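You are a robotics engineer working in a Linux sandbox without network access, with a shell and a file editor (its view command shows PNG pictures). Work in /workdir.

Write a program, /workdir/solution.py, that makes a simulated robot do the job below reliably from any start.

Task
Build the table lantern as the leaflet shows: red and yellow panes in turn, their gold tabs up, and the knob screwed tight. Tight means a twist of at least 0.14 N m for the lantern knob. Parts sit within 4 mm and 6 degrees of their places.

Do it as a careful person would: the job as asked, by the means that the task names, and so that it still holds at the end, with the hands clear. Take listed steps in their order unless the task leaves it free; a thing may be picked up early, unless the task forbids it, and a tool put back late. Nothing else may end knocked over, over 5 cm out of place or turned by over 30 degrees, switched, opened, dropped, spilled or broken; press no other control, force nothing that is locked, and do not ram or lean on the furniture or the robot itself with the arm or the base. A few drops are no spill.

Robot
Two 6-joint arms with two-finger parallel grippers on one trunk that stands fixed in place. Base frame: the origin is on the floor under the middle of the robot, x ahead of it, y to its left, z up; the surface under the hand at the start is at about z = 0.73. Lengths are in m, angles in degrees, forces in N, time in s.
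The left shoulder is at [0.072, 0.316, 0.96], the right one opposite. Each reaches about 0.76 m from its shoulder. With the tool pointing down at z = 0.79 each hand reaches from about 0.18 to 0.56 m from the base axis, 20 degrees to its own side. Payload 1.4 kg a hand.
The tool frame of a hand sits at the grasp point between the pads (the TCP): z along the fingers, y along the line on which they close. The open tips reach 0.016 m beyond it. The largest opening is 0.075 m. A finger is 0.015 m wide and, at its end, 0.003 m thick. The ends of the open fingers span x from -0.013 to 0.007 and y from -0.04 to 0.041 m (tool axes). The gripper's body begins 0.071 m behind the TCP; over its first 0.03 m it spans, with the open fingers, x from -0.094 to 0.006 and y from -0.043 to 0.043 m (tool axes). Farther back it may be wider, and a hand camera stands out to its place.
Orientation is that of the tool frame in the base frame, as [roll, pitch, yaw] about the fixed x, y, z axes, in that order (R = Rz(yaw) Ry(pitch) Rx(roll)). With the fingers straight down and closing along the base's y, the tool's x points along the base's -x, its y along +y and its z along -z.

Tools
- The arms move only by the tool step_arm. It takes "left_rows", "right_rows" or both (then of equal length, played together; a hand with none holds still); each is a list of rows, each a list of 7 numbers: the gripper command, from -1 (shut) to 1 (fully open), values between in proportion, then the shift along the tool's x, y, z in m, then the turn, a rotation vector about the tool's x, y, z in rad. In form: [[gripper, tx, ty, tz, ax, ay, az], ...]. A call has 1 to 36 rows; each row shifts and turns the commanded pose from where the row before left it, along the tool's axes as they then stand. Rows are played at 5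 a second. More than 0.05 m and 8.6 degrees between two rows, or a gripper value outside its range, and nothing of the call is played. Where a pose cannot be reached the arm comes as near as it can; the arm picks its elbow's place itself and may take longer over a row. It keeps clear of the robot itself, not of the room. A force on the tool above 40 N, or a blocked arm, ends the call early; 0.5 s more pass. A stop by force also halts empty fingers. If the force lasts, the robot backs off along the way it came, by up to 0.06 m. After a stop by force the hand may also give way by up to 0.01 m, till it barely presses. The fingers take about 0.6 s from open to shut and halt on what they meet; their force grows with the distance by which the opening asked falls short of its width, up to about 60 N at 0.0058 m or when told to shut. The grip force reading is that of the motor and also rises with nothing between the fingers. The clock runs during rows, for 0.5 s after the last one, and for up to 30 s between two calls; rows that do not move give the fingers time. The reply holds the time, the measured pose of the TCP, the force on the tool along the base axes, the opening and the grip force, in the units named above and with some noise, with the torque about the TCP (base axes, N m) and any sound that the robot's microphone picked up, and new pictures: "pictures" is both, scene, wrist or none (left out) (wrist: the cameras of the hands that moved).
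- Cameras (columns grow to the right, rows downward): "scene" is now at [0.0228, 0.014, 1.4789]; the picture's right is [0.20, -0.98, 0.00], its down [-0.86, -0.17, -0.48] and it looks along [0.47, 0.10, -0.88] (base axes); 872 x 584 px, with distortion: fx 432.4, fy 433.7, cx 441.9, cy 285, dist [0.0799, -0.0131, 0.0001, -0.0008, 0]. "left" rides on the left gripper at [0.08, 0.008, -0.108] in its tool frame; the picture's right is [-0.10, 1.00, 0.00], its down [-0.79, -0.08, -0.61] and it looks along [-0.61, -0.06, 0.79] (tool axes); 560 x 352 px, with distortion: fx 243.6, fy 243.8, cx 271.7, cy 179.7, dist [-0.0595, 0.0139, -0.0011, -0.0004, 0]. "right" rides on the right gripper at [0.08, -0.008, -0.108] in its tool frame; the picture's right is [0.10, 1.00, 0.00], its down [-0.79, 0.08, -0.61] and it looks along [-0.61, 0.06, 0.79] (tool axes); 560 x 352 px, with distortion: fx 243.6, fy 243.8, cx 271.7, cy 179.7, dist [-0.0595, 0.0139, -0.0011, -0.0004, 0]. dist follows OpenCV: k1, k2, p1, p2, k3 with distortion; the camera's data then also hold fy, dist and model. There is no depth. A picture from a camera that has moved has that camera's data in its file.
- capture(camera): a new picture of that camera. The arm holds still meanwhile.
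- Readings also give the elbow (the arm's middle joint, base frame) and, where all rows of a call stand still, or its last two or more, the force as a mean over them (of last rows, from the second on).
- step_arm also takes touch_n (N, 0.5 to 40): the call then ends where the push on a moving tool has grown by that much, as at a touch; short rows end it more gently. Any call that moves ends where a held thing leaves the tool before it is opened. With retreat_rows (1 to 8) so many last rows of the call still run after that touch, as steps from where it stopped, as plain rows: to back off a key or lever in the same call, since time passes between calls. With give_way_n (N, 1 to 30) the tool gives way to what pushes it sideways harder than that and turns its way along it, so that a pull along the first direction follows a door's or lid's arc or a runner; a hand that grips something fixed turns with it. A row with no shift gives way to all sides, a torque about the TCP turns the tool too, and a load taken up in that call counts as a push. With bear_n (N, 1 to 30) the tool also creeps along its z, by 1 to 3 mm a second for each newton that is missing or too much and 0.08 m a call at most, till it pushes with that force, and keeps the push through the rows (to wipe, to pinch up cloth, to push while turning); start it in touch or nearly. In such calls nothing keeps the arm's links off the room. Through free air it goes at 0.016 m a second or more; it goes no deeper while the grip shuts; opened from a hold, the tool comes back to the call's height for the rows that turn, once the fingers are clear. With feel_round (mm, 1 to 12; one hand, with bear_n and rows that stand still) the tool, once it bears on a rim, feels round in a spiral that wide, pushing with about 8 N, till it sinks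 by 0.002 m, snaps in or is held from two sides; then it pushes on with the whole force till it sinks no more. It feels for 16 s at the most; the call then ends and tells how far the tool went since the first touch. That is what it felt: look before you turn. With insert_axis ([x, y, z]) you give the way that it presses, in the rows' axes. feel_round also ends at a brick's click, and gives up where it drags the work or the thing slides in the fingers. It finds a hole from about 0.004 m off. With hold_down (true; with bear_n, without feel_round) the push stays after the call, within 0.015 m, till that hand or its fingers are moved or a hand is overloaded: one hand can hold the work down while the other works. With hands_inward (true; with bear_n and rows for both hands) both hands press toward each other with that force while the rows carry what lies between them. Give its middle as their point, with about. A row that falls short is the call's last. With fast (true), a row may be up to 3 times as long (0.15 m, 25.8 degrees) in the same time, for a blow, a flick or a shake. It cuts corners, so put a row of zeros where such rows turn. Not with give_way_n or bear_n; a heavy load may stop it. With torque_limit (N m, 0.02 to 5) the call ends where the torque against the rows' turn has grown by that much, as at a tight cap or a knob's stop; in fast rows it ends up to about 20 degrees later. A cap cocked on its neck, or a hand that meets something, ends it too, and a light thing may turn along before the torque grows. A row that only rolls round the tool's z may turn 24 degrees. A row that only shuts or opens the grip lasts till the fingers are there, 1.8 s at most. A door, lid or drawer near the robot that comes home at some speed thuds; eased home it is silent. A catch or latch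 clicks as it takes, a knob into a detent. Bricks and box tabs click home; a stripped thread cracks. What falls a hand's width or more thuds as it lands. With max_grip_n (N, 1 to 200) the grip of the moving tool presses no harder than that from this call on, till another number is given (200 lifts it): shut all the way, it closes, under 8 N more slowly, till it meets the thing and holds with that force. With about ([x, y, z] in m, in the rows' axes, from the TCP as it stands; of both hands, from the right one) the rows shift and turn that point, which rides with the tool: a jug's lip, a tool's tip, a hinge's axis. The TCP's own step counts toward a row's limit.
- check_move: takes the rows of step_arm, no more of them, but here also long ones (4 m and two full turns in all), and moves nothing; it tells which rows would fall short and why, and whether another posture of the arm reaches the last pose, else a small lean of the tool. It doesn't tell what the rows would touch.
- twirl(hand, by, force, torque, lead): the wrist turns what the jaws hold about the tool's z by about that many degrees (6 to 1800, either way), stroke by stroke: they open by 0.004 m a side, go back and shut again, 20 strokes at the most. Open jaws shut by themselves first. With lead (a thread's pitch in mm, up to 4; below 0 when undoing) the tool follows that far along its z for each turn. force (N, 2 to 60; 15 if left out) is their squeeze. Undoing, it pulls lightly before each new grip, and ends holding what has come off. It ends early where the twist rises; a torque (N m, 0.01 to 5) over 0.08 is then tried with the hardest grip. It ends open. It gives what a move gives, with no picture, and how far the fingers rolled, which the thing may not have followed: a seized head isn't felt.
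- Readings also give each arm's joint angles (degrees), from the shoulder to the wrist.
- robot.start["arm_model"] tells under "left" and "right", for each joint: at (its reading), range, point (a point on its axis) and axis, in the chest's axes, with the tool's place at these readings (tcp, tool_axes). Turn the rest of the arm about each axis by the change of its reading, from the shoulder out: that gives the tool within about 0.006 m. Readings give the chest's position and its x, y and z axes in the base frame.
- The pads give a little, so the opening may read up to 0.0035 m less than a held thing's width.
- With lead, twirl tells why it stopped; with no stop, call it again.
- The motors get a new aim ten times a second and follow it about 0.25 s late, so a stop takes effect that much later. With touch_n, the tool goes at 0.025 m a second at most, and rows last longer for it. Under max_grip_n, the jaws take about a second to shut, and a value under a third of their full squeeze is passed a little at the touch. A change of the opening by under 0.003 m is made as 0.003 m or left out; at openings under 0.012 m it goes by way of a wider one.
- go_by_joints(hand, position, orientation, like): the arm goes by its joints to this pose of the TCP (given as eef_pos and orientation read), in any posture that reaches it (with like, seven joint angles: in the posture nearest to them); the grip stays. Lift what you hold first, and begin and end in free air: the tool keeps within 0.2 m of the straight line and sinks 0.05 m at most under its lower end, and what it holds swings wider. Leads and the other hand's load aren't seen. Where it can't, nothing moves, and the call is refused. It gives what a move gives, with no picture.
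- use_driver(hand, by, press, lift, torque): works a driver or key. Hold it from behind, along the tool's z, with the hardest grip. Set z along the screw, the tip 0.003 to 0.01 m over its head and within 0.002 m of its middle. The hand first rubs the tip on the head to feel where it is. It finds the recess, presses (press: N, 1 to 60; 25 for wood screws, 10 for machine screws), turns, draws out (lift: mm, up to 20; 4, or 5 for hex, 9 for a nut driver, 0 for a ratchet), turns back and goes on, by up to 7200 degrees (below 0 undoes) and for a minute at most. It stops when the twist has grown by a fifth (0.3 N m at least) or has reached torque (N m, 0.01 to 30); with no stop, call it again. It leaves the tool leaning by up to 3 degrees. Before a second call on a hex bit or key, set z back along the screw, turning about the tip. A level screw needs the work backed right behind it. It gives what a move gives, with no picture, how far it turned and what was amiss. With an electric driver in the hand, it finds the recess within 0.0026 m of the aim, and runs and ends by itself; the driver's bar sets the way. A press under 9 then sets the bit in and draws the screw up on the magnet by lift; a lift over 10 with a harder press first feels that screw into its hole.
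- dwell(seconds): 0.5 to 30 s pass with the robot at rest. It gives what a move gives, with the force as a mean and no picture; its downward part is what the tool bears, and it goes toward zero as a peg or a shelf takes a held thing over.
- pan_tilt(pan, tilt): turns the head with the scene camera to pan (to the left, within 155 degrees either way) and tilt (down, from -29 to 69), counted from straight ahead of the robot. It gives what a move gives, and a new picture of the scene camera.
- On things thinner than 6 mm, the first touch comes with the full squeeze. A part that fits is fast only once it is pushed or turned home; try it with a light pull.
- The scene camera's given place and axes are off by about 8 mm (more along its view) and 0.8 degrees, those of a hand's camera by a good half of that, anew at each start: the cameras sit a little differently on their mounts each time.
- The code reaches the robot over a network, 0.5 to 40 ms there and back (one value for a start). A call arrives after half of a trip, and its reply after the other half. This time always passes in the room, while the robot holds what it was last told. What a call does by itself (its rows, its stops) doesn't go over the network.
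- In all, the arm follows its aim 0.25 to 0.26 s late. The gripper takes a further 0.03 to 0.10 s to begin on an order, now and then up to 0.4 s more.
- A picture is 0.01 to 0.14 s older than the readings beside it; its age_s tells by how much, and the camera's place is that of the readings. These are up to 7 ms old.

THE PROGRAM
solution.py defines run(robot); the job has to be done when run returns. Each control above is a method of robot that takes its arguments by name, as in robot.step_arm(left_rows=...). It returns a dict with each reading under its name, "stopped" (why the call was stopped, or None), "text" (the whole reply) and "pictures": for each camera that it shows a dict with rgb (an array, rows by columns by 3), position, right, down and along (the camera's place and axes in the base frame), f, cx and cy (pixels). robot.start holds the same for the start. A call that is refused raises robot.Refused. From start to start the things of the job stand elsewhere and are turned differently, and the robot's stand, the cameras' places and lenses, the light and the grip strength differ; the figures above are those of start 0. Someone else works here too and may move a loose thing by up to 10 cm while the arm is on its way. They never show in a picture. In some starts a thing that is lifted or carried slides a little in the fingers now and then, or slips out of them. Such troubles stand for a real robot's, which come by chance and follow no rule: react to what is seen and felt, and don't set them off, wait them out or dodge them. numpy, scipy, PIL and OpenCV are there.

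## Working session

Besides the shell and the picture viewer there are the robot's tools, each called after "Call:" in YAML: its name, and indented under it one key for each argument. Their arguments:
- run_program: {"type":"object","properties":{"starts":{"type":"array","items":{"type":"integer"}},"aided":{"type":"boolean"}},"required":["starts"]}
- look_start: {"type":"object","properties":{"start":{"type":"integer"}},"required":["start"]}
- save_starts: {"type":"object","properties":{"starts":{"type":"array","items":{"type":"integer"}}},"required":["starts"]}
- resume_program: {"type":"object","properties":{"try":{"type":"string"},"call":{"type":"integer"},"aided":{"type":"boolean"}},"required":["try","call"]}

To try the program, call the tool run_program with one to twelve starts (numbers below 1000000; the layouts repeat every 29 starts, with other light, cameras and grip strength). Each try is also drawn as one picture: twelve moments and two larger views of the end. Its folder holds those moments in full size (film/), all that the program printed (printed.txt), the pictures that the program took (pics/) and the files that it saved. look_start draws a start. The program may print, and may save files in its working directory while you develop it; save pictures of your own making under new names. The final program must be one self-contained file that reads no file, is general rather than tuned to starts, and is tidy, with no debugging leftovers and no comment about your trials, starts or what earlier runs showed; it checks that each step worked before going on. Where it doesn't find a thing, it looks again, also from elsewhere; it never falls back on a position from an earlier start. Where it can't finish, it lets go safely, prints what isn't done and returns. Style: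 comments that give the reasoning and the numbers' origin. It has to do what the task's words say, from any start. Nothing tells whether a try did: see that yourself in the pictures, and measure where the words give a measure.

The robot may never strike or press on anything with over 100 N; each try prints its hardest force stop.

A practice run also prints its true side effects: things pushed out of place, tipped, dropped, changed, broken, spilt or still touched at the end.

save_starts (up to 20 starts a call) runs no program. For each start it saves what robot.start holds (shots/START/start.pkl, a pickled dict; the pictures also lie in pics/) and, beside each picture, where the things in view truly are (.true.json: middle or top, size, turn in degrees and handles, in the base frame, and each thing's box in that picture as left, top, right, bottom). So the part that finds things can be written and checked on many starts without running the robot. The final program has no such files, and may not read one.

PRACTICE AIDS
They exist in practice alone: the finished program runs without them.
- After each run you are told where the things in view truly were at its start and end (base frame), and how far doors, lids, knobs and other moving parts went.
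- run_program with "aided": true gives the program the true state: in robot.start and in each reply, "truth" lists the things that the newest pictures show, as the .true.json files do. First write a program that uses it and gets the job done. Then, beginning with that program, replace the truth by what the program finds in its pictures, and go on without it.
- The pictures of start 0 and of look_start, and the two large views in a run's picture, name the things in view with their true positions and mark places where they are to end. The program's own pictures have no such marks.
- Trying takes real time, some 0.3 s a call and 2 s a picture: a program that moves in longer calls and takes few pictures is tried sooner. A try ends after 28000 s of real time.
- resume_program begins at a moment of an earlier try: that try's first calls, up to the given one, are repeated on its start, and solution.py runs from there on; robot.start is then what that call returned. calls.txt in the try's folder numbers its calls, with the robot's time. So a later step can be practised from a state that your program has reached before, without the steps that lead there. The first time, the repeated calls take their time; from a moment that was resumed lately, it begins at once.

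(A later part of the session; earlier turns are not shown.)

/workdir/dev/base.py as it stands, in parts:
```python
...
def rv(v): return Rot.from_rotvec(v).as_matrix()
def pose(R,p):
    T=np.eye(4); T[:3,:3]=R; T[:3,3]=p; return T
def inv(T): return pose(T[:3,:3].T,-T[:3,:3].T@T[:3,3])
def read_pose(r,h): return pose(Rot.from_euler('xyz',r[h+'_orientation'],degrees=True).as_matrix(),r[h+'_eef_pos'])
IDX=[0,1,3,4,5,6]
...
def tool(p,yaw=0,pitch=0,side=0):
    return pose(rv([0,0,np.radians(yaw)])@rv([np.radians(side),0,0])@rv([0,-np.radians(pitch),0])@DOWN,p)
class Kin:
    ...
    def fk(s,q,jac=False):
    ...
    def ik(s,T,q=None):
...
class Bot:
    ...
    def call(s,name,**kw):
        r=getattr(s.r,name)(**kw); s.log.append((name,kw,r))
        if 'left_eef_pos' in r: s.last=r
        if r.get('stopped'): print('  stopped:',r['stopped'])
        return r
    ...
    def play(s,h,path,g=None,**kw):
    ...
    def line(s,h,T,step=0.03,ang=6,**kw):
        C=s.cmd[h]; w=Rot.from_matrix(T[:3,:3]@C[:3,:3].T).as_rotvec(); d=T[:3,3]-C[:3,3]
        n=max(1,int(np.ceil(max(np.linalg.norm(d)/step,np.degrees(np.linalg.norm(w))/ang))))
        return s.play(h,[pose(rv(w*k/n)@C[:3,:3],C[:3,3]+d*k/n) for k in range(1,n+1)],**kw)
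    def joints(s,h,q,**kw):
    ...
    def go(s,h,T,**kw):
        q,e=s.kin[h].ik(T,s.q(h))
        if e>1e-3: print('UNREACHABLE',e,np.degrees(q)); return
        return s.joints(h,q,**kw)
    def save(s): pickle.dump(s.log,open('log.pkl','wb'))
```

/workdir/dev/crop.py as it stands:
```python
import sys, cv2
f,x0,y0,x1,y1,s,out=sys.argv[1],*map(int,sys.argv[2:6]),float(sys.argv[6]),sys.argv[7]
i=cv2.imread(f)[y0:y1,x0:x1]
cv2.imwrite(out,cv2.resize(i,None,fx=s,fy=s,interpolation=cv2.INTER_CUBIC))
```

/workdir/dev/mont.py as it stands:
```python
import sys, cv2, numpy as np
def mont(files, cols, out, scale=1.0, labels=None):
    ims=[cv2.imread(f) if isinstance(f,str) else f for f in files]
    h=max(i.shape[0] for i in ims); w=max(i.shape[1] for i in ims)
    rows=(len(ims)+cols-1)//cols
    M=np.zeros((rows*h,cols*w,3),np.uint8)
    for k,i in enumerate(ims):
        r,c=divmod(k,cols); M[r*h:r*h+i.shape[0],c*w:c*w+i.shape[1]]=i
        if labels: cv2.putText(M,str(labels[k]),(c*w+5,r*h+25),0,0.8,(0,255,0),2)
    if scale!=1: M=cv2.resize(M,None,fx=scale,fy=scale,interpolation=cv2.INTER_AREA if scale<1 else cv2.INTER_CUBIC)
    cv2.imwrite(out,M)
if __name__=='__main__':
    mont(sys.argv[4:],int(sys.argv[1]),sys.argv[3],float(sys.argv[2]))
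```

View /workdir/view/b.png

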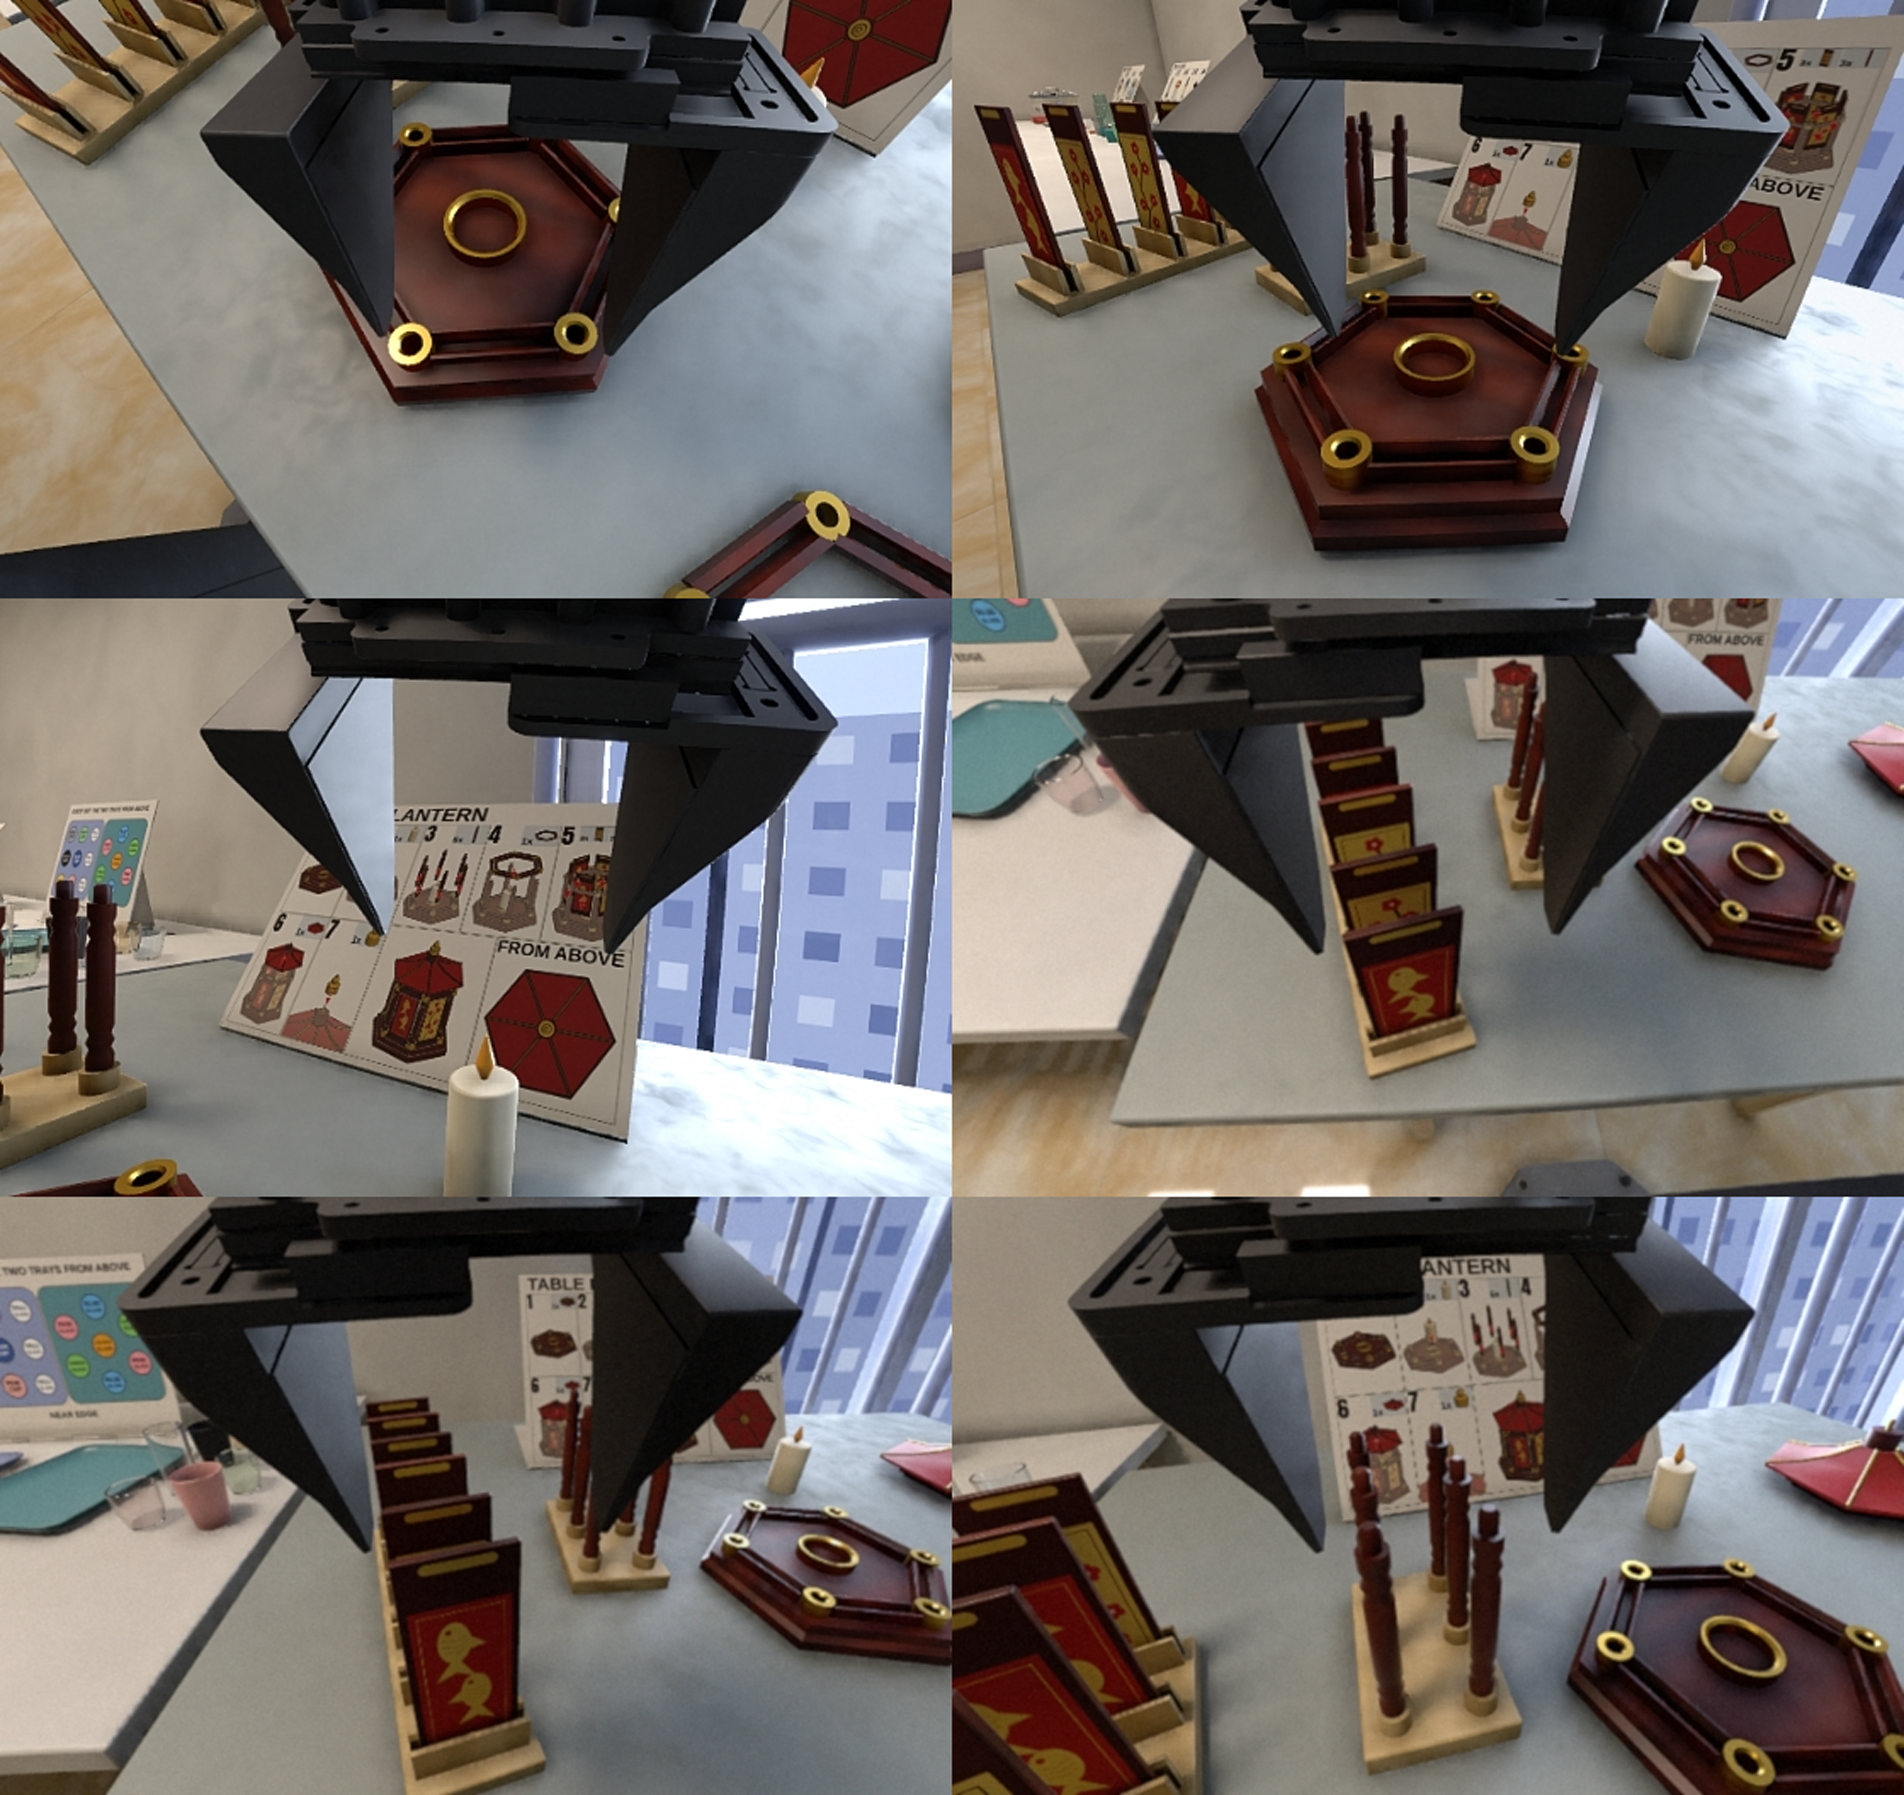

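```bash
cd /workdir; python3 - <<'E'
import sys,cv2; sys.path.insert(0,'dev')
from mont import mont
p='runs/004_start4/pics/'
def c(f,x,y,w=100,h=75,s=6,flip=True):
    i=cv2.imread(p+f+'.png')
    if flip: i=i[::-1,::-1]
    i=(255*(i/255.)**0.7).astype('uint8')
    return cv2.resize(i[y:y+h,x:x+w],None,fx=s,fy=s,interpolation=cv2.INTER_CUBIC)
mont([c('009_right',210,135,flip=False),c('011_right',0,110,flip=False),c('009_right',370,25,flip=False),c('018_right',185,235),c('020_right',0,155),c('020_right',0,235),c('014_right',210,110,flip=False),c('018_right',0,110),c('018_right',235,175)],3,'view/b.png',1)
print(cv2.imread('runs/004_start4/film.png').shape)
E
ls runs/004_start4/film
```

```text
(1000, 1280, 3)
00_0s.png
01_6s.png
02_8s.png
03_12s.png
04_18s.png
05_22s.png
06_25s.png
07_28s.png
08_38s.png
09_42s.png
10_43s.png
11_45s.png
```

View /workdir/view/b.png

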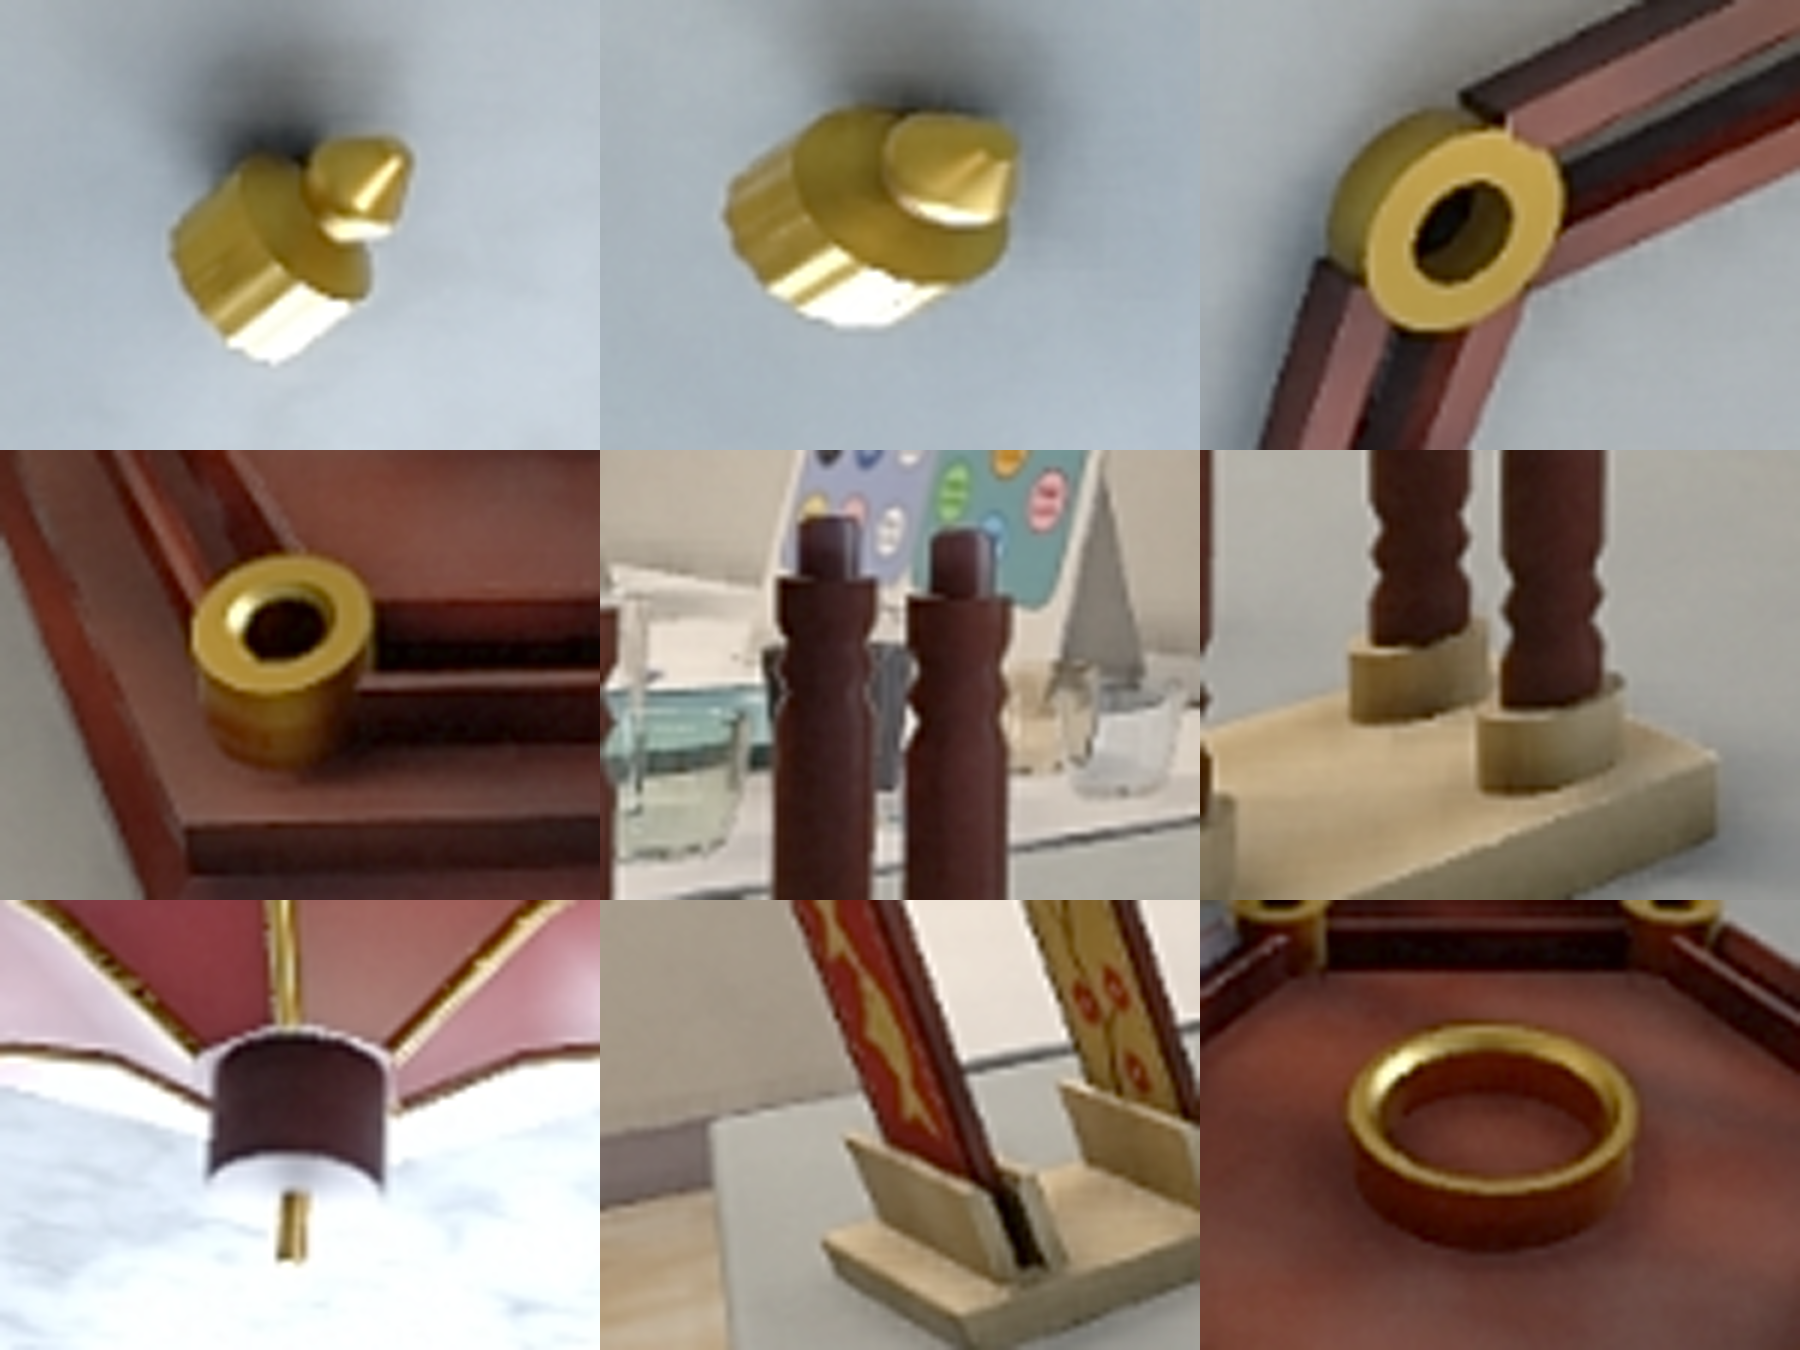

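View /workdir/runs/004_start4/film.png

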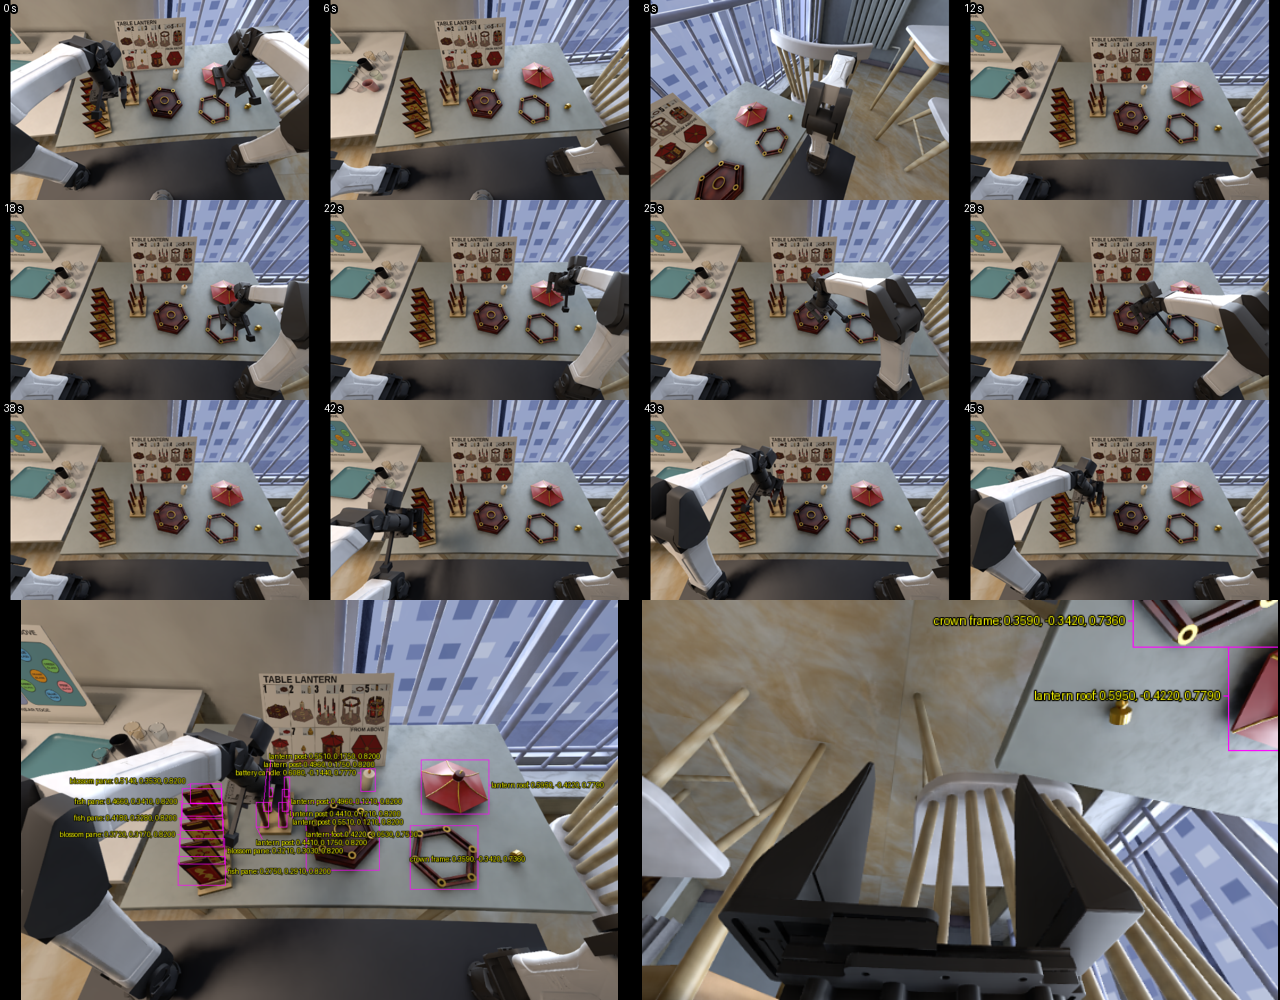

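```bash
cd /workdir
cat dev/base.py > solution.py; cat >> solution.py <<'E'
def run(robot):
    b=Bot(robot)
    rng=np.random.default_rng(1)
    try:
        park=np.radians([-70,-15,110,80,90,0])
        b.joints('left',park); b.joints('right',park)
        r=b.call('pan_tilt',pan=0,tilt=58)
        tr={t['name']:np.array(t['centre']) for t in r['truth']}
        for h in ['right','left']:
            p=robot.start['pictures'][h]
            X=inv(read_pose(robot.start,h))@pose(np.c_[p['right'],p['down'],p['along']],p['position'])
            n=0
            k=b.kin[h]
            while n<28:
                tgt=tr['lantern foot'] if (h=='left' or n%3) else tr['crown frame']
                q=np.radians([rng.uniform(-30,70),rng.uniform(-30,60),rng.uniform(50,140),rng.uniform(-20,85),rng.uniform(40,140),rng.uniform(-100,100)])
                T=k.fk(q); C=T@X
                d=inv(C)[:3]@np.r_[tgt,1]
                if not(0.93<T[2,3]<1.08 and C[2,3]>0.97 and T[0,3]>0.22 and C[0,3]>0.17 and T[0,3]<0.56 and T[2,2]<-0.6 and T[1,3]>-0.5): continue
                if not(d[2]<0.45 and d[2]>0 and abs(d[0]/d[2])<0.5 and -0.5<d[1]/d[2]<-0.15): continue
                mid=q.copy(); mid[1:4]=np.radians([5,88,75])
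                b.joints(h,q,pictures='wrist'); n+=1
                if n%7==0:
                    b.line(h,pose(np.eye(3),[0,0.02,0])@b.cmd[h],pictures='wrist')
                    b.line(h,pose(np.eye(3),[0,-0.02,0])@b.cmd[h],pictures='wrist')
                    b.line(h,pose(np.eye(3),[0,-0.02,0])@b.cmd[h])
                    b.line(h,pose(np.eye(3),[0,0.02,0])@b.cmd[h],pictures='wrist')
            sg=1 if h=='left' else -1
            b.go(h,tool([0.33,0.15*sg,0.95],-25*sg,10))
            q0=k.ik(b.cmd[h],b.q(h))[0]
            for a in [0.5,1,1.5,2,1.75,1.5,1.25,1,0.75,0.5,0.25,0,-0.25,-0.5,-0.75,-1,-0.5,0,0.25,0.5,0.75,1,1.1,1.2,1.3,1.4]:
                b.play(h,[k.fk(q0+np.radians(a))])
            b.call('dwell',seconds=2)
            b.go(h,tool([0.33,0.0*sg,0.95],-25*sg,10))
            for g in [1,0.5,0,-0.5,-1,1]:
                b.play(h,[b.cmd[h]]*4,g=g,pictures='wrist')
            b.joints(h,park)
    finally:
        b.save()
E
```

```text
(no output)
```

Call:
run_program:
  starts: [27,28]
  aided: true

```text
start 27: the program ran to its end; ended at 289 s after 163 calls; force stops 0; side effects: chair window is still touched; picture: runs/005_start27/film.png
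truly, at the start (base frame, m): lantern foot middle [0.399, 0.136, 0.75], turned -92.0 degrees; battery candle middle [0.544, 0.077, 0.777], turned 3.0 degrees; lantern post middle [0.305, 0.367, 0.82], turned -163.0 degrees; lantern post middle [0.358, 0.383, 0.82], turned -163.0 degrees; lantern post middle [0.41, 0.4, 0.82], turned -163.0 degrees; lantern post middle [0.321, 0.315, 0.82], turned -163.0 degrees; lantern post middle [0.374, 0.332, 0.82], turned -163.0 degrees; lantern post middle [0.426, 0.348, 0.82], turned -163.0 degrees; fish pane middle [0.336, 0.507, 0.82], turned -94.0 degrees; blossom pane middle [0.384, 0.504, 0.82], turned -94.0 degrees; fish pane middle [0.483, 0.497, 0.82], turned -94.0 degrees; blossom pane middle [0.436, 0.5, 0.82], turned -94.0 degrees; fish pane middle [0.533, 0.494, 0.82], turned -94.0 degrees; blossom pane middle [0.583, 0.491, 0.82], turned -94.0 degrees; crown frame middle [0.34, -0.144, 0.736], turned -71.0 degrees; lantern roof middle [0.583, -0.159, 0.779], turned -6.0 degrees
truly, at the end (base frame, m): lantern foot middle [0.399, 0.136, 0.75], turned -92.0 degrees; battery candle middle [0.544, 0.077, 0.777], turned 3.0 degrees; lantern post middle [0.305, 0.367, 0.82], turned -163.0 degrees; lantern post middle [0.358, 0.383, 0.82], turned -163.0 degrees; lantern post middle [0.41, 0.4, 0.82], turned -163.0 degrees; lantern post middle [0.321, 0.315, 0.82], turned -163.0 degrees; lantern post middle [0.374, 0.332, 0.82], turned -163.0 degrees; lantern post middle [0.426, 0.348, 0.82], turned -163.0 degrees; fish pane middle [0.336, 0.507, 0.82], turned -94.0 degrees; blossom pane middle [0.384, 0.504, 0.82], turned -94.0 degrees; fish pane middle [0.483, 0.497, 0.82], turned -94.0 degrees; blossom pane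 middle [0.436, 0.5, 0.82], turned -94.0 degrees; fish pane middle [0.533, 0.494, 0.82], turned -94.0 degrees; blossom pane middle [0.583, 0.491, 0.82], turned -94.0 degrees; crown frame middle [0.34, -0.144, 0.736], turned -71.0 degrees; lantern roof middle [0.583, -0.159, 0.779], turned -6.0 degrees
 29.2   8.7 102.1  59.9  90.8   3.1]
143 left err mm [-6.2  0.9 -7.9] deg [ 1.52  1.5  -0.67] F [-1.9, -0.6, -2.6] gap 0.075 q [ 28.8   8.6 101.4  59.8  90.6   3. ]
144 left err mm [-5.8  1.  -7.7] deg [ 1.44  1.25 -0.75] F [1.9, -0.8, 0.8] gap 0.075 q [ 28.6   8.3 101.2  59.4  90.3   2.6]
145 left err mm [-1.3  0.  -2.7] deg [ 0.38  0.11 -0.95] F [3.0, -1.3, 1.6] gap 0.075 q [ 28.7   8.2 101.2  59.3  90.3   2.6]
146 left err mm [ 0.2 -0.1 -0.7] deg [-0.22 -0.45 -1.2 ] F [0.1, 0.7, 1.5] gap 0.075 q [ 28.9   8.3 101.8  59.5  90.5   2.7]
147 left err mm [ 0.8  0.3 -0.3] deg [-0.5  -0.46 -1.04] F [-2.9, 2.0, 0.1] gap 0.075 q [ 29.    8.4 102.1  59.6  90.5   2.9]
148 left err mm [-0.5  0.3 -0.4] deg [-0.4  -0.54 -1.11] F [-3.2, 1.6, -1.0] gap 0.075 q [ 29.4   8.5 102.6  59.8  90.9   3.3]
149 left err mm [0.  0.3 0.6] deg [-0.38 -0.8  -1.28] F [-1.3, 1.8, 0.2] gap 0.075 q [ 29.7   8.6 102.7  60.1  91.3   3.4]
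150 left err mm [-0.3  0.1  0.3] deg [-0.37 -0.6  -0.99] F [1.9, 0.2, 2.7] gap 0.075 q [ 29.9   8.9 102.9  60.5  91.5   3.9]
151 left err mm [-1.3  1.  -0.7] deg [-0.38 -0.36 -1.  ] F [2.3, 0.0, 1.6] gap 0.075 q [ 29.9   8.9 103.4  60.5  91.5   3.9]
152 left err mm [-0.8  0.9 -0.3] deg [-0.39 -0.57 -1.08] F [0.8, 0.8, 0.7] gap 0.075 q [ 30.1   9.  103.4  60.5  91.7   3.9]
153 left err mm [-1.4  1.3 -0.1] deg [-0.4  -0.33 -1.09] F [-0.6, 2.1, 0.8] gap 0.075 q [ 30.1   9.1 103.4  60.9  91.7   3.9]
154 left err mm [-0.5  1.1  0.9] deg [-0.63 -0.54 -1.1 ] F [0.9, -0.5, 1.0] gap 0.075 q [ 30.1   9.1 103.5  60.9  91.7   3.9]
156 left err mm [-5.4  7.2 -2.1] deg [-0.31  0.04 -1.25] F [-5.5, 7.4, -4.1] gap 0.075 q [47.1 27.8 76.2 66.4 93.3 20.6]
157 left err mm [-5.5  7.  -2.1] deg [-0.31  0.04 -1.25] F [-2.3, 5.3, -1.9] gap 0.075 q [47.1 27.8 76.2 66.4 93.3 20.5]
158 left err mm [-5.2  6.8 -2.3] deg [ 0.04  0.09 -1.1 ] F [-3.1, 5.4, -2.2] gap 0.056 q [47.2 28.2 75.7 66.8 93.6 20.8]
159 left err mm [-5.2  6.7 -2.3] deg [ 0.   0.  -1.1] F [-2.9, 3.7, -0.2] gap 0.038 q [47.2 28.2 75.7 66.8 93.6 20.8]
160 left err mm [-5.1  6.5 -2.2] deg [ 0.   0.  -1.1] F [-2.5, 3.9, -1.4] gap 0.019 q [47.2 28.2 75.7 66.8 93.6 20.8]
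161 left err mm [-5.1  6.4 -2.1] deg [ 0.   0.  -1.1] F [-2.7, 3.9, -1.5] gap 0.0 q [47.2 28.2 75.7 66.8 93.6 20.8]
162 left err mm [-5.1  6.3 -2.1] deg [ 0.   0.  -1.1] F [-2.8, 3.7, -1.4] gap 0.075 q [47.2 28.2 75.7 66.8 93.6 20.8]
163 left err mm [2.2 8.2 1.3] deg [ 1.27  0.27 -1.04] F [3.2, 2.8, 2.7] gap 0.075 q [-69.5 -14.1 108.9  79.1  90.6  -0.6]

start 28: the program ran to its end; ended at 296 s after 163 calls; force stops 0; side effects: none; picture: runs/005_start28/film.png
truly, at the start (base frame, m): lantern foot middle [0.349, 0.088, 0.75], turned 99.0 degrees; battery candle middle [0.504, -0.05, 0.777], turned -86.0 degrees; lantern post middle [0.287, 0.343, 0.82], turned 176.0 degrees; lantern post middle [0.342, 0.34, 0.82], turned 176.0 degrees; lantern post middle [0.397, 0.336, 0.82], turned 176.0 degrees; lantern post middle [0.283, 0.29, 0.82], turned 176.0 degrees; lantern post middle [0.338, 0.286, 0.82], turned 176.0 degrees; lantern post middle [0.393, 0.282, 0.82], turned 176.0 degrees; fish pane middle [0.36, 0.44, 0.82], turned -83.0 degrees; blossom pane middle [0.406, 0.446, 0.82], turned -83.0 degrees; fish pane middle [0.506, 0.458, 0.82], turned -83.0 degrees; blossom pane middle [0.459, 0.452, 0.82], turned -83.0 degrees; fish pane middle [0.555, 0.464, 0.82], turned -83.0 degrees; blossom pane middle [0.605, 0.471, 0.82], turned -83.0 degrees; crown frame middle [0.31, -0.165, 0.736], turned -78.0 degrees; lantern roof middle [0.497, -0.294, 0.779], turned -95.0 degrees
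truly, at the end (base frame, m): lantern foot middle [0.349, 0.088, 0.75], turned 99.0 degrees; battery candle middle [0.504, -0.05, 0.777], turned -86.0 degrees; lantern post middle [0.287, 0.343, 0.82], turned 176.0 degrees; lantern post middle [0.342, 0.34, 0.82], turned 176.0 degrees; lantern post middle [0.397, 0.336, 0.82], turned 176.0 degrees; lantern post middle [0.283, 0.29, 0.82], turned 176.0 degrees; lantern post middle [0.338, 0.286, 0.82], turned 176.0 degrees; lantern post middle [0.393, 0.282, 0.82], turned 176.0 degrees; fish pane middle [0.36, 0.44, 0.82], turned -83.0 degrees; blossom pane middle [0.406, 0.446, 0.82], turned -83.0 degrees; fish pane middle [0.506, 0.458, 0.82], turned -83.0 degrees; blossom pane middle [0.459, 0.452, 0.82], turned -83.0 degrees; fish pane middle [0.555, 0.464, 0.82], turned -83.0 degrees; blossom pane middle [0.605, 0.471, 0.82], turned -83.0 degrees; crown frame middle [0.31, -0.165, 0.736], turned -78.0 degrees; lantern roof middle [0.497, -0.294, 0.779], turned -95.0 degrees
 gap 0.075 q [ 28.6   8.7 101.3  59.9  90.7   3.6]
143 left err mm [-4.2  2.3 -6.3] deg [1.11 1.37 0.27] F [-0.2, -0.5, -2.0] gap 0.075 q [ 28.3   8.6 101.1  59.9  90.4   3.4]
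144 left err mm [-4.2  2.5 -5.6] deg [1.25 1.13 0.53] F [-0.5, -1.0, -2.5] gap 0.075 q [ 28.1   8.1 100.9  59.6  90.4   3.4]
145 left err mm [-0.2  1.3 -0.7] deg [0.25 0.07 0.13] F [0.6, -0.1, -0.8] gap 0.075 q [ 28.3   8.2 100.9  59.7  90.4   3.3]
146 left err mm [2.3 1.  4. ] deg [-0.43 -0.68 -0.02] F [1.2, 0.5, 1.3] gap 0.075 q [ 28.5   8.2 100.9  60.2  90.6   3.5]
147 left err mm [3.  0.3 4.7] deg [-0.75 -1.01 -0.24] F [1.0, 0.4, 2.3] gap 0.075 q [ 28.7   8.2 101.2  60.2  90.7   3.5]
148 left err mm [2.4 0.4 4. ] deg [-0.91 -0.96 -0.06] F [-2.3, 3.2, -1.0] gap 0.075 q [ 29.    8.3 101.7  60.2  90.8   4. ]
149 left err mm [2.  0.1 3.8] deg [-0.64 -0.68 -0.23] F [1.1, 1.5, 2.0] gap 0.075 q [ 29.3   8.8 101.7  60.8  91.1   4.1]
150 left err mm [2.1 0.3 4.3] deg [-0.99 -0.76  0.05] F [-1.8, 1.5, -0.1] gap 0.075 q [ 29.4   8.8 102.2  60.9  91.1   4.5]
151 left err mm [2.5 0.2 4.3] deg [-1.17 -0.89  0.04] F [0.8, 0.8, 0.9] gap 0.075 q [ 29.4   8.8 102.3  60.9  91.1   4.5]
152 left err mm [2.4 0.3 3.7] deg [-0.73 -0.85 -0.01] F [2.2, 0.0, 2.2] gap 0.075 q [ 29.7   9.1 102.4  61.   91.6   4.6]
153 left err mm [2.  0.5 2.9] deg [-0.79 -0.7  -0.12] F [0.2, 1.6, 1.3] gap 0.075 q [ 29.7   9.2 102.6  61.   91.6   4.6]
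154 left err mm [2.3 0.5 3.1] deg [-0.89 -0.64 -0.13] F [2.8, 0.2, 2.1] gap 0.075 q [ 29.8   9.3 102.7  61.2  91.6   4.6]
156 left err mm [-1.8  2.2  1.6] deg [-0.61 -0.16  0.01] F [-5.1, 7.4, -2.9] gap 0.075 q [47.  28.9 73.7 67.6 93.4 21.8]
157 left err mm [-1.7  1.8  1.6] deg [-0.66 -0.02 -0.01] F [-7.1, 7.2, -3.2] gap 0.075 q [47.1 29.  73.6 67.6 93.4 21.8]
158 left err mm [-1.6  1.6  2. ] deg [-0.7  -0.11 -0.11] F [-2.7, 3.3, -1.3] gap 0.056 q [47.1 29.  73.5 67.6 93.3 21.8]
159 left err mm [-1.6  1.6  2. ] deg [-0.7  -0.11 -0.11] F [-2.9, 3.3, -1.6] gap 0.038 q [47.1 29.  73.5 67.6 93.3 21.8]
160 left err mm [-1.6  1.5  2.1] deg [-0.7  -0.11 -0.11] F [-2.7, 2.7, -1.2] gap 0.019 q [47.1 29.  73.5 67.6 93.4 21.8]
161 left err mm [-1.7  1.3  2.1] deg [-0.7  -0.11 -0.11] F [-2.6, 3.2, -0.3] gap 0.0 q [47.1 29.  73.5 67.6 93.4 21.8]
162 left err mm [-1.6  1.5  2.3] deg [-0.79 -0.07 -0.12] F [-0.2, -1.0, 0.0] gap 0.0748 q [47.1 29.  73.5 67.6 93.3 21.8]
163 left err mm [ 0.4  5.3 -0.2] deg [ 0.64 -0.02  0.22] F [2.3, 0.0, -0.4] gap 0.0748 q [-70.3 -14.4 109.6  79.3  90.2  -0.1]
```

```bash
ls /workdir/runs
```

```text
002_start1
004_start4
005_start27
005_start28
```

```bash
cd /workdir; python3 -c "import matplotlib; print(matplotlib.__version__)"; cat > dev/fric.py <<'E'
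import sys
exec(open('/workdir/dev/base.py').read())
def series(f,h):
    log=pickle.load(open(f,'rb')); st=log[0][2]; k=Kin(st,h); C=read_pose(st,h); qc=k.at.copy(); out=[]
    for i,(name,kw,r) in enumerate(log):
        if name=='step_arm' and h+'_rows' in kw:
            qs=[qc]
            for row in kw[h+'_rows']:
                C=C@pose(rv(row[4:]),row[1:4]); qc=k.ik(C,qc)[0]; qs.append(qc)
            q=np.radians(r[h+'_joint angles'])[IDX]
            out.append((i,np.degrees(qc),np.degrees(q),np.degrees(qs[-1]-qs[0]),r[h+'_contact_force'],r['time_s']))
    return out
if __name__=='__main__':
  for f in ['runs/005_start27/log.pkl','runs/005_start28/log.pkl']:
    for h in ['right','left']:
        S=series(f,h)
        E=np.array([s[2]-s[1] for s in S]); D=np.array([s[3] for s in S])
        print(f,h)
        for j in range(6):
            p=D[:,j]>3; n=D[:,j]<-3
            print(j,'pos %.2f +- %.2f  neg %.2f +- %.2f'%(E[p,j].mean(),E[p,j].std(),E[n,j].mean(),E[n,j].std()))
        if '27' in f and h=='left':
            for s in S[-36:-8]: print(s[0],(s[1]-S[-35][1]).round(2)[0],(s[2]-S[-35][1]).round(2),(s[2]-s[1]).round(2))
E
python3 dev/fric.py; grep -c . runs/005_start27/printed.txt; grep -v "err mm" runs/005_start27/printed.txt | head
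```

```text
runs/005_start27/log.pkl right
0 pos 13.39 +- 5.85  neg 19.39 +- 12.77
1 pos 10.96 +- 1.76  neg 13.01 +- 2.48
2 pos -12.53 +- 3.28  neg -14.19 +- 4.57
3 pos 0.75 +- 5.67  neg 1.20 +- 4.12
4 pos -2.36 +- 1.82  neg -0.13 +- 2.07
5 pos -5.09 +- 6.17  neg -1.08 +- 9.53
runs/005_start27/log.pkl left
0 pos -0.06 +- 0.31  neg 0.51 +- 0.31
1 pos -0.90 +- 0.58  neg 0.43 +- 0.43
2 pos -0.10 +- 0.70  neg 1.49 +- 0.94
3 pos -0.52 +- 0.64  neg 0.68 +- 0.56
4 pos -0.34 +- 0.30  neg 0.94 +- 0.31
5 pos -1.22 +- 0.41  neg -0.26 +- 0.46
127 3.47 [  3.62 -33.31  26.45 -14.47  24.53 -15.12] [ 0.15  0.17 -0.11 -0.01  0.12 -0.85]
128 0.0 [ 0.82 -0.71  0.85 -0.17  0.83 -1.02] [ 0.82 -0.71  0.85 -0.17  0.83 -1.02]
129 0.5 [ 1.02 -0.21  0.75  0.33  0.83 -0.42] [ 0.52 -0.71  0.25 -0.17  0.33 -0.92]
130 1.0 [1.22 0.09 1.35 0.63 1.23 0.18] [ 0.22 -0.91  0.35 -0.37  0.23 -0.82]
131 1.5 [1.72 0.69 1.95 1.03 1.43 0.48] [ 0.22 -0.81  0.45 -0.47 -0.07 -1.02]
132 2.0 [2.42 0.89 2.65 1.43 2.03 1.28] [ 0.42 -1.11  0.65 -0.57  0.03 -0.72]
133 1.75 [2.32 0.99 2.65 1.53 1.93 1.28] [ 0.57 -0.76  0.9  -0.22  0.18 -0.47]
134 1.5 [2.02 0.99 2.65 1.53 1.93 1.18] [ 0.52 -0.51  1.15  0.03  0.43 -0.32]
135 1.25 [2.02 0.89 2.55 1.43 1.93 1.18] [ 0.77 -0.36  1.3   0.18  0.68 -0.07]
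136 1.0 [1.62 0.89 2.25 1.23 1.73 0.98] [ 0.62 -0.11  1.25  0.23  0.73 -0.02]
137 0.75 [1.52 0.89 2.05 1.03 1.53 0.58] [ 0.77  0.14  1.3   0.28  0.78 -0.17]
138 0.5 [1.22 0.89 1.75 0.83 1.23 0.48] [ 0.72  0.39  1.25  0.33  0.73 -0.02]
139 0.25 [ 0.72  0.89  1.35  0.73  0.83 -0.02] [ 0.47  0.64  1.1   0.48  0.58 -0.27]
140 -0.0 [ 0.72  0.69  1.15  0.43  0.83 -0.02] [ 0.72  0.69  1.15  0.43  0.83 -0.02]
141 -0.25 [ 0.32  0.09  1.15 -0.17  0.33 -0.72] [ 0.57  0.34  1.4   0.08  0.58 -0.47]
142 -0.5 [ 0.32  0.09  0.85 -0.27  0.13 -0.72] [ 0.82  0.59  1.35  0.23  0.63 -0.22]
143 -0.75 [-0.08 -0.01  0.15 -0.37 -0.07 -0.82] [ 0.67  0.74  0.9   0.38  0.68 -0.07]
144 -1.0 [-0.28 -0.31 -0.05 -0.77 -0.37 -1.22] [ 0.72  0.69  0.95  0.23  0.63 -0.22]
145 -0.5 [-0.18 -0.41 -0.05 -0.87 -0.37 -1.22] [ 0.32  0.09  0.45 -0.37  0.13 -0.72]
146 -0.0 [ 0.02 -0.31  0.55 -0.67 -0.17 -1.12] [ 0.02 -0.31  0.55 -0.67 -0.17 -1.12]
147 0.25 [ 0.12 -0.21  0.85 -0.57 -0.17 -0.92] [-0.13 -0.46  0.6  -0.82 -0.42 -1.17]
148 0.5 [ 0.52 -0.11  1.35 -0.37  0.23 -0.52] [ 0.02 -0.61  0.85 -0.87 -0.27 -1.02]
149 0.75 [ 0.82 -0.01  1.45 -0.07  0.63 -0.42] [ 0.07 -0.76  0.7  -0.82 -0.12 -1.17]
150 1.0 [1.02 0.29 1.65 0.33 0.83 0.08] [ 0.02 -0.71  0.65 -0.67 -0.17 -0.92]
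151 1.1 [1.02 0.29 2.15 0.33 0.83 0.08] [-0.08 -0.81  1.05 -0.77 -0.27 -1.02]
152 1.2 [1.22 0.39 2.15 0.33 1.03 0.08] [ 0.02 -0.81  0.95 -0.87 -0.17 -1.12]
153 1.3 [1.22 0.49 2.15 0.73 1.03 0.08] [-0.08 -0.81  0.85 -0.57 -0.27 -1.22]
154 1.4 [1.22 0.49 2.25 0.73 1.03 0.08] [-0.18 -0.91  0.85 -0.67 -0.37 -1.32]
runs/005_start28/log.pkl right
0 pos -0.37 +- 0.16  neg 0.18 +- 0.18
1 pos -0.59 +- 0.34  neg 0.70 +- 0.26
2 pos -0.52 +- 0.28  neg 0.76 +- 0.44
3 pos -0.35 +- 0.32  neg 0.46 +- 0.26
4 pos -0.53 +- 0.15  neg 0.61 +- 0.19
5 pos -0.54 +- 0.25  neg 0.24 +- 0.28
runs/005_start28/log.pkl left
0 pos -0.30 +- 0.19  neg 0.19 +- 0.26
1 pos -0.58 +- 0.27  neg 0.40 +- 0.23
2 pos -0.28 +- 0.16  neg 0.92 +- 0.36
3 pos -0.49 +- 0.27  neg 0.24 +- 0.27
4 pos -0.34 +- 0.13  neg 0.55 +- 0.18
5 pos -0.28 +- 0.20  neg 0.38 +- 0.27
162
  stopped: stopped in row 20 (right hand): the arm was blocked (forearm on something outside); the commanded pose is now the measured one
  stopped: stopped in row 18 (right hand): the arm was blocked; the commanded pose is now the measured oneTraceback (most recent call last):
  File "<string>", line 1, in <module>
    import matplotlib; print(matplotlib.__version__)
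    ^^^^^^^^^^^^^^^^^
ModuleNotFoundError: No module named 'matplotlib'
```

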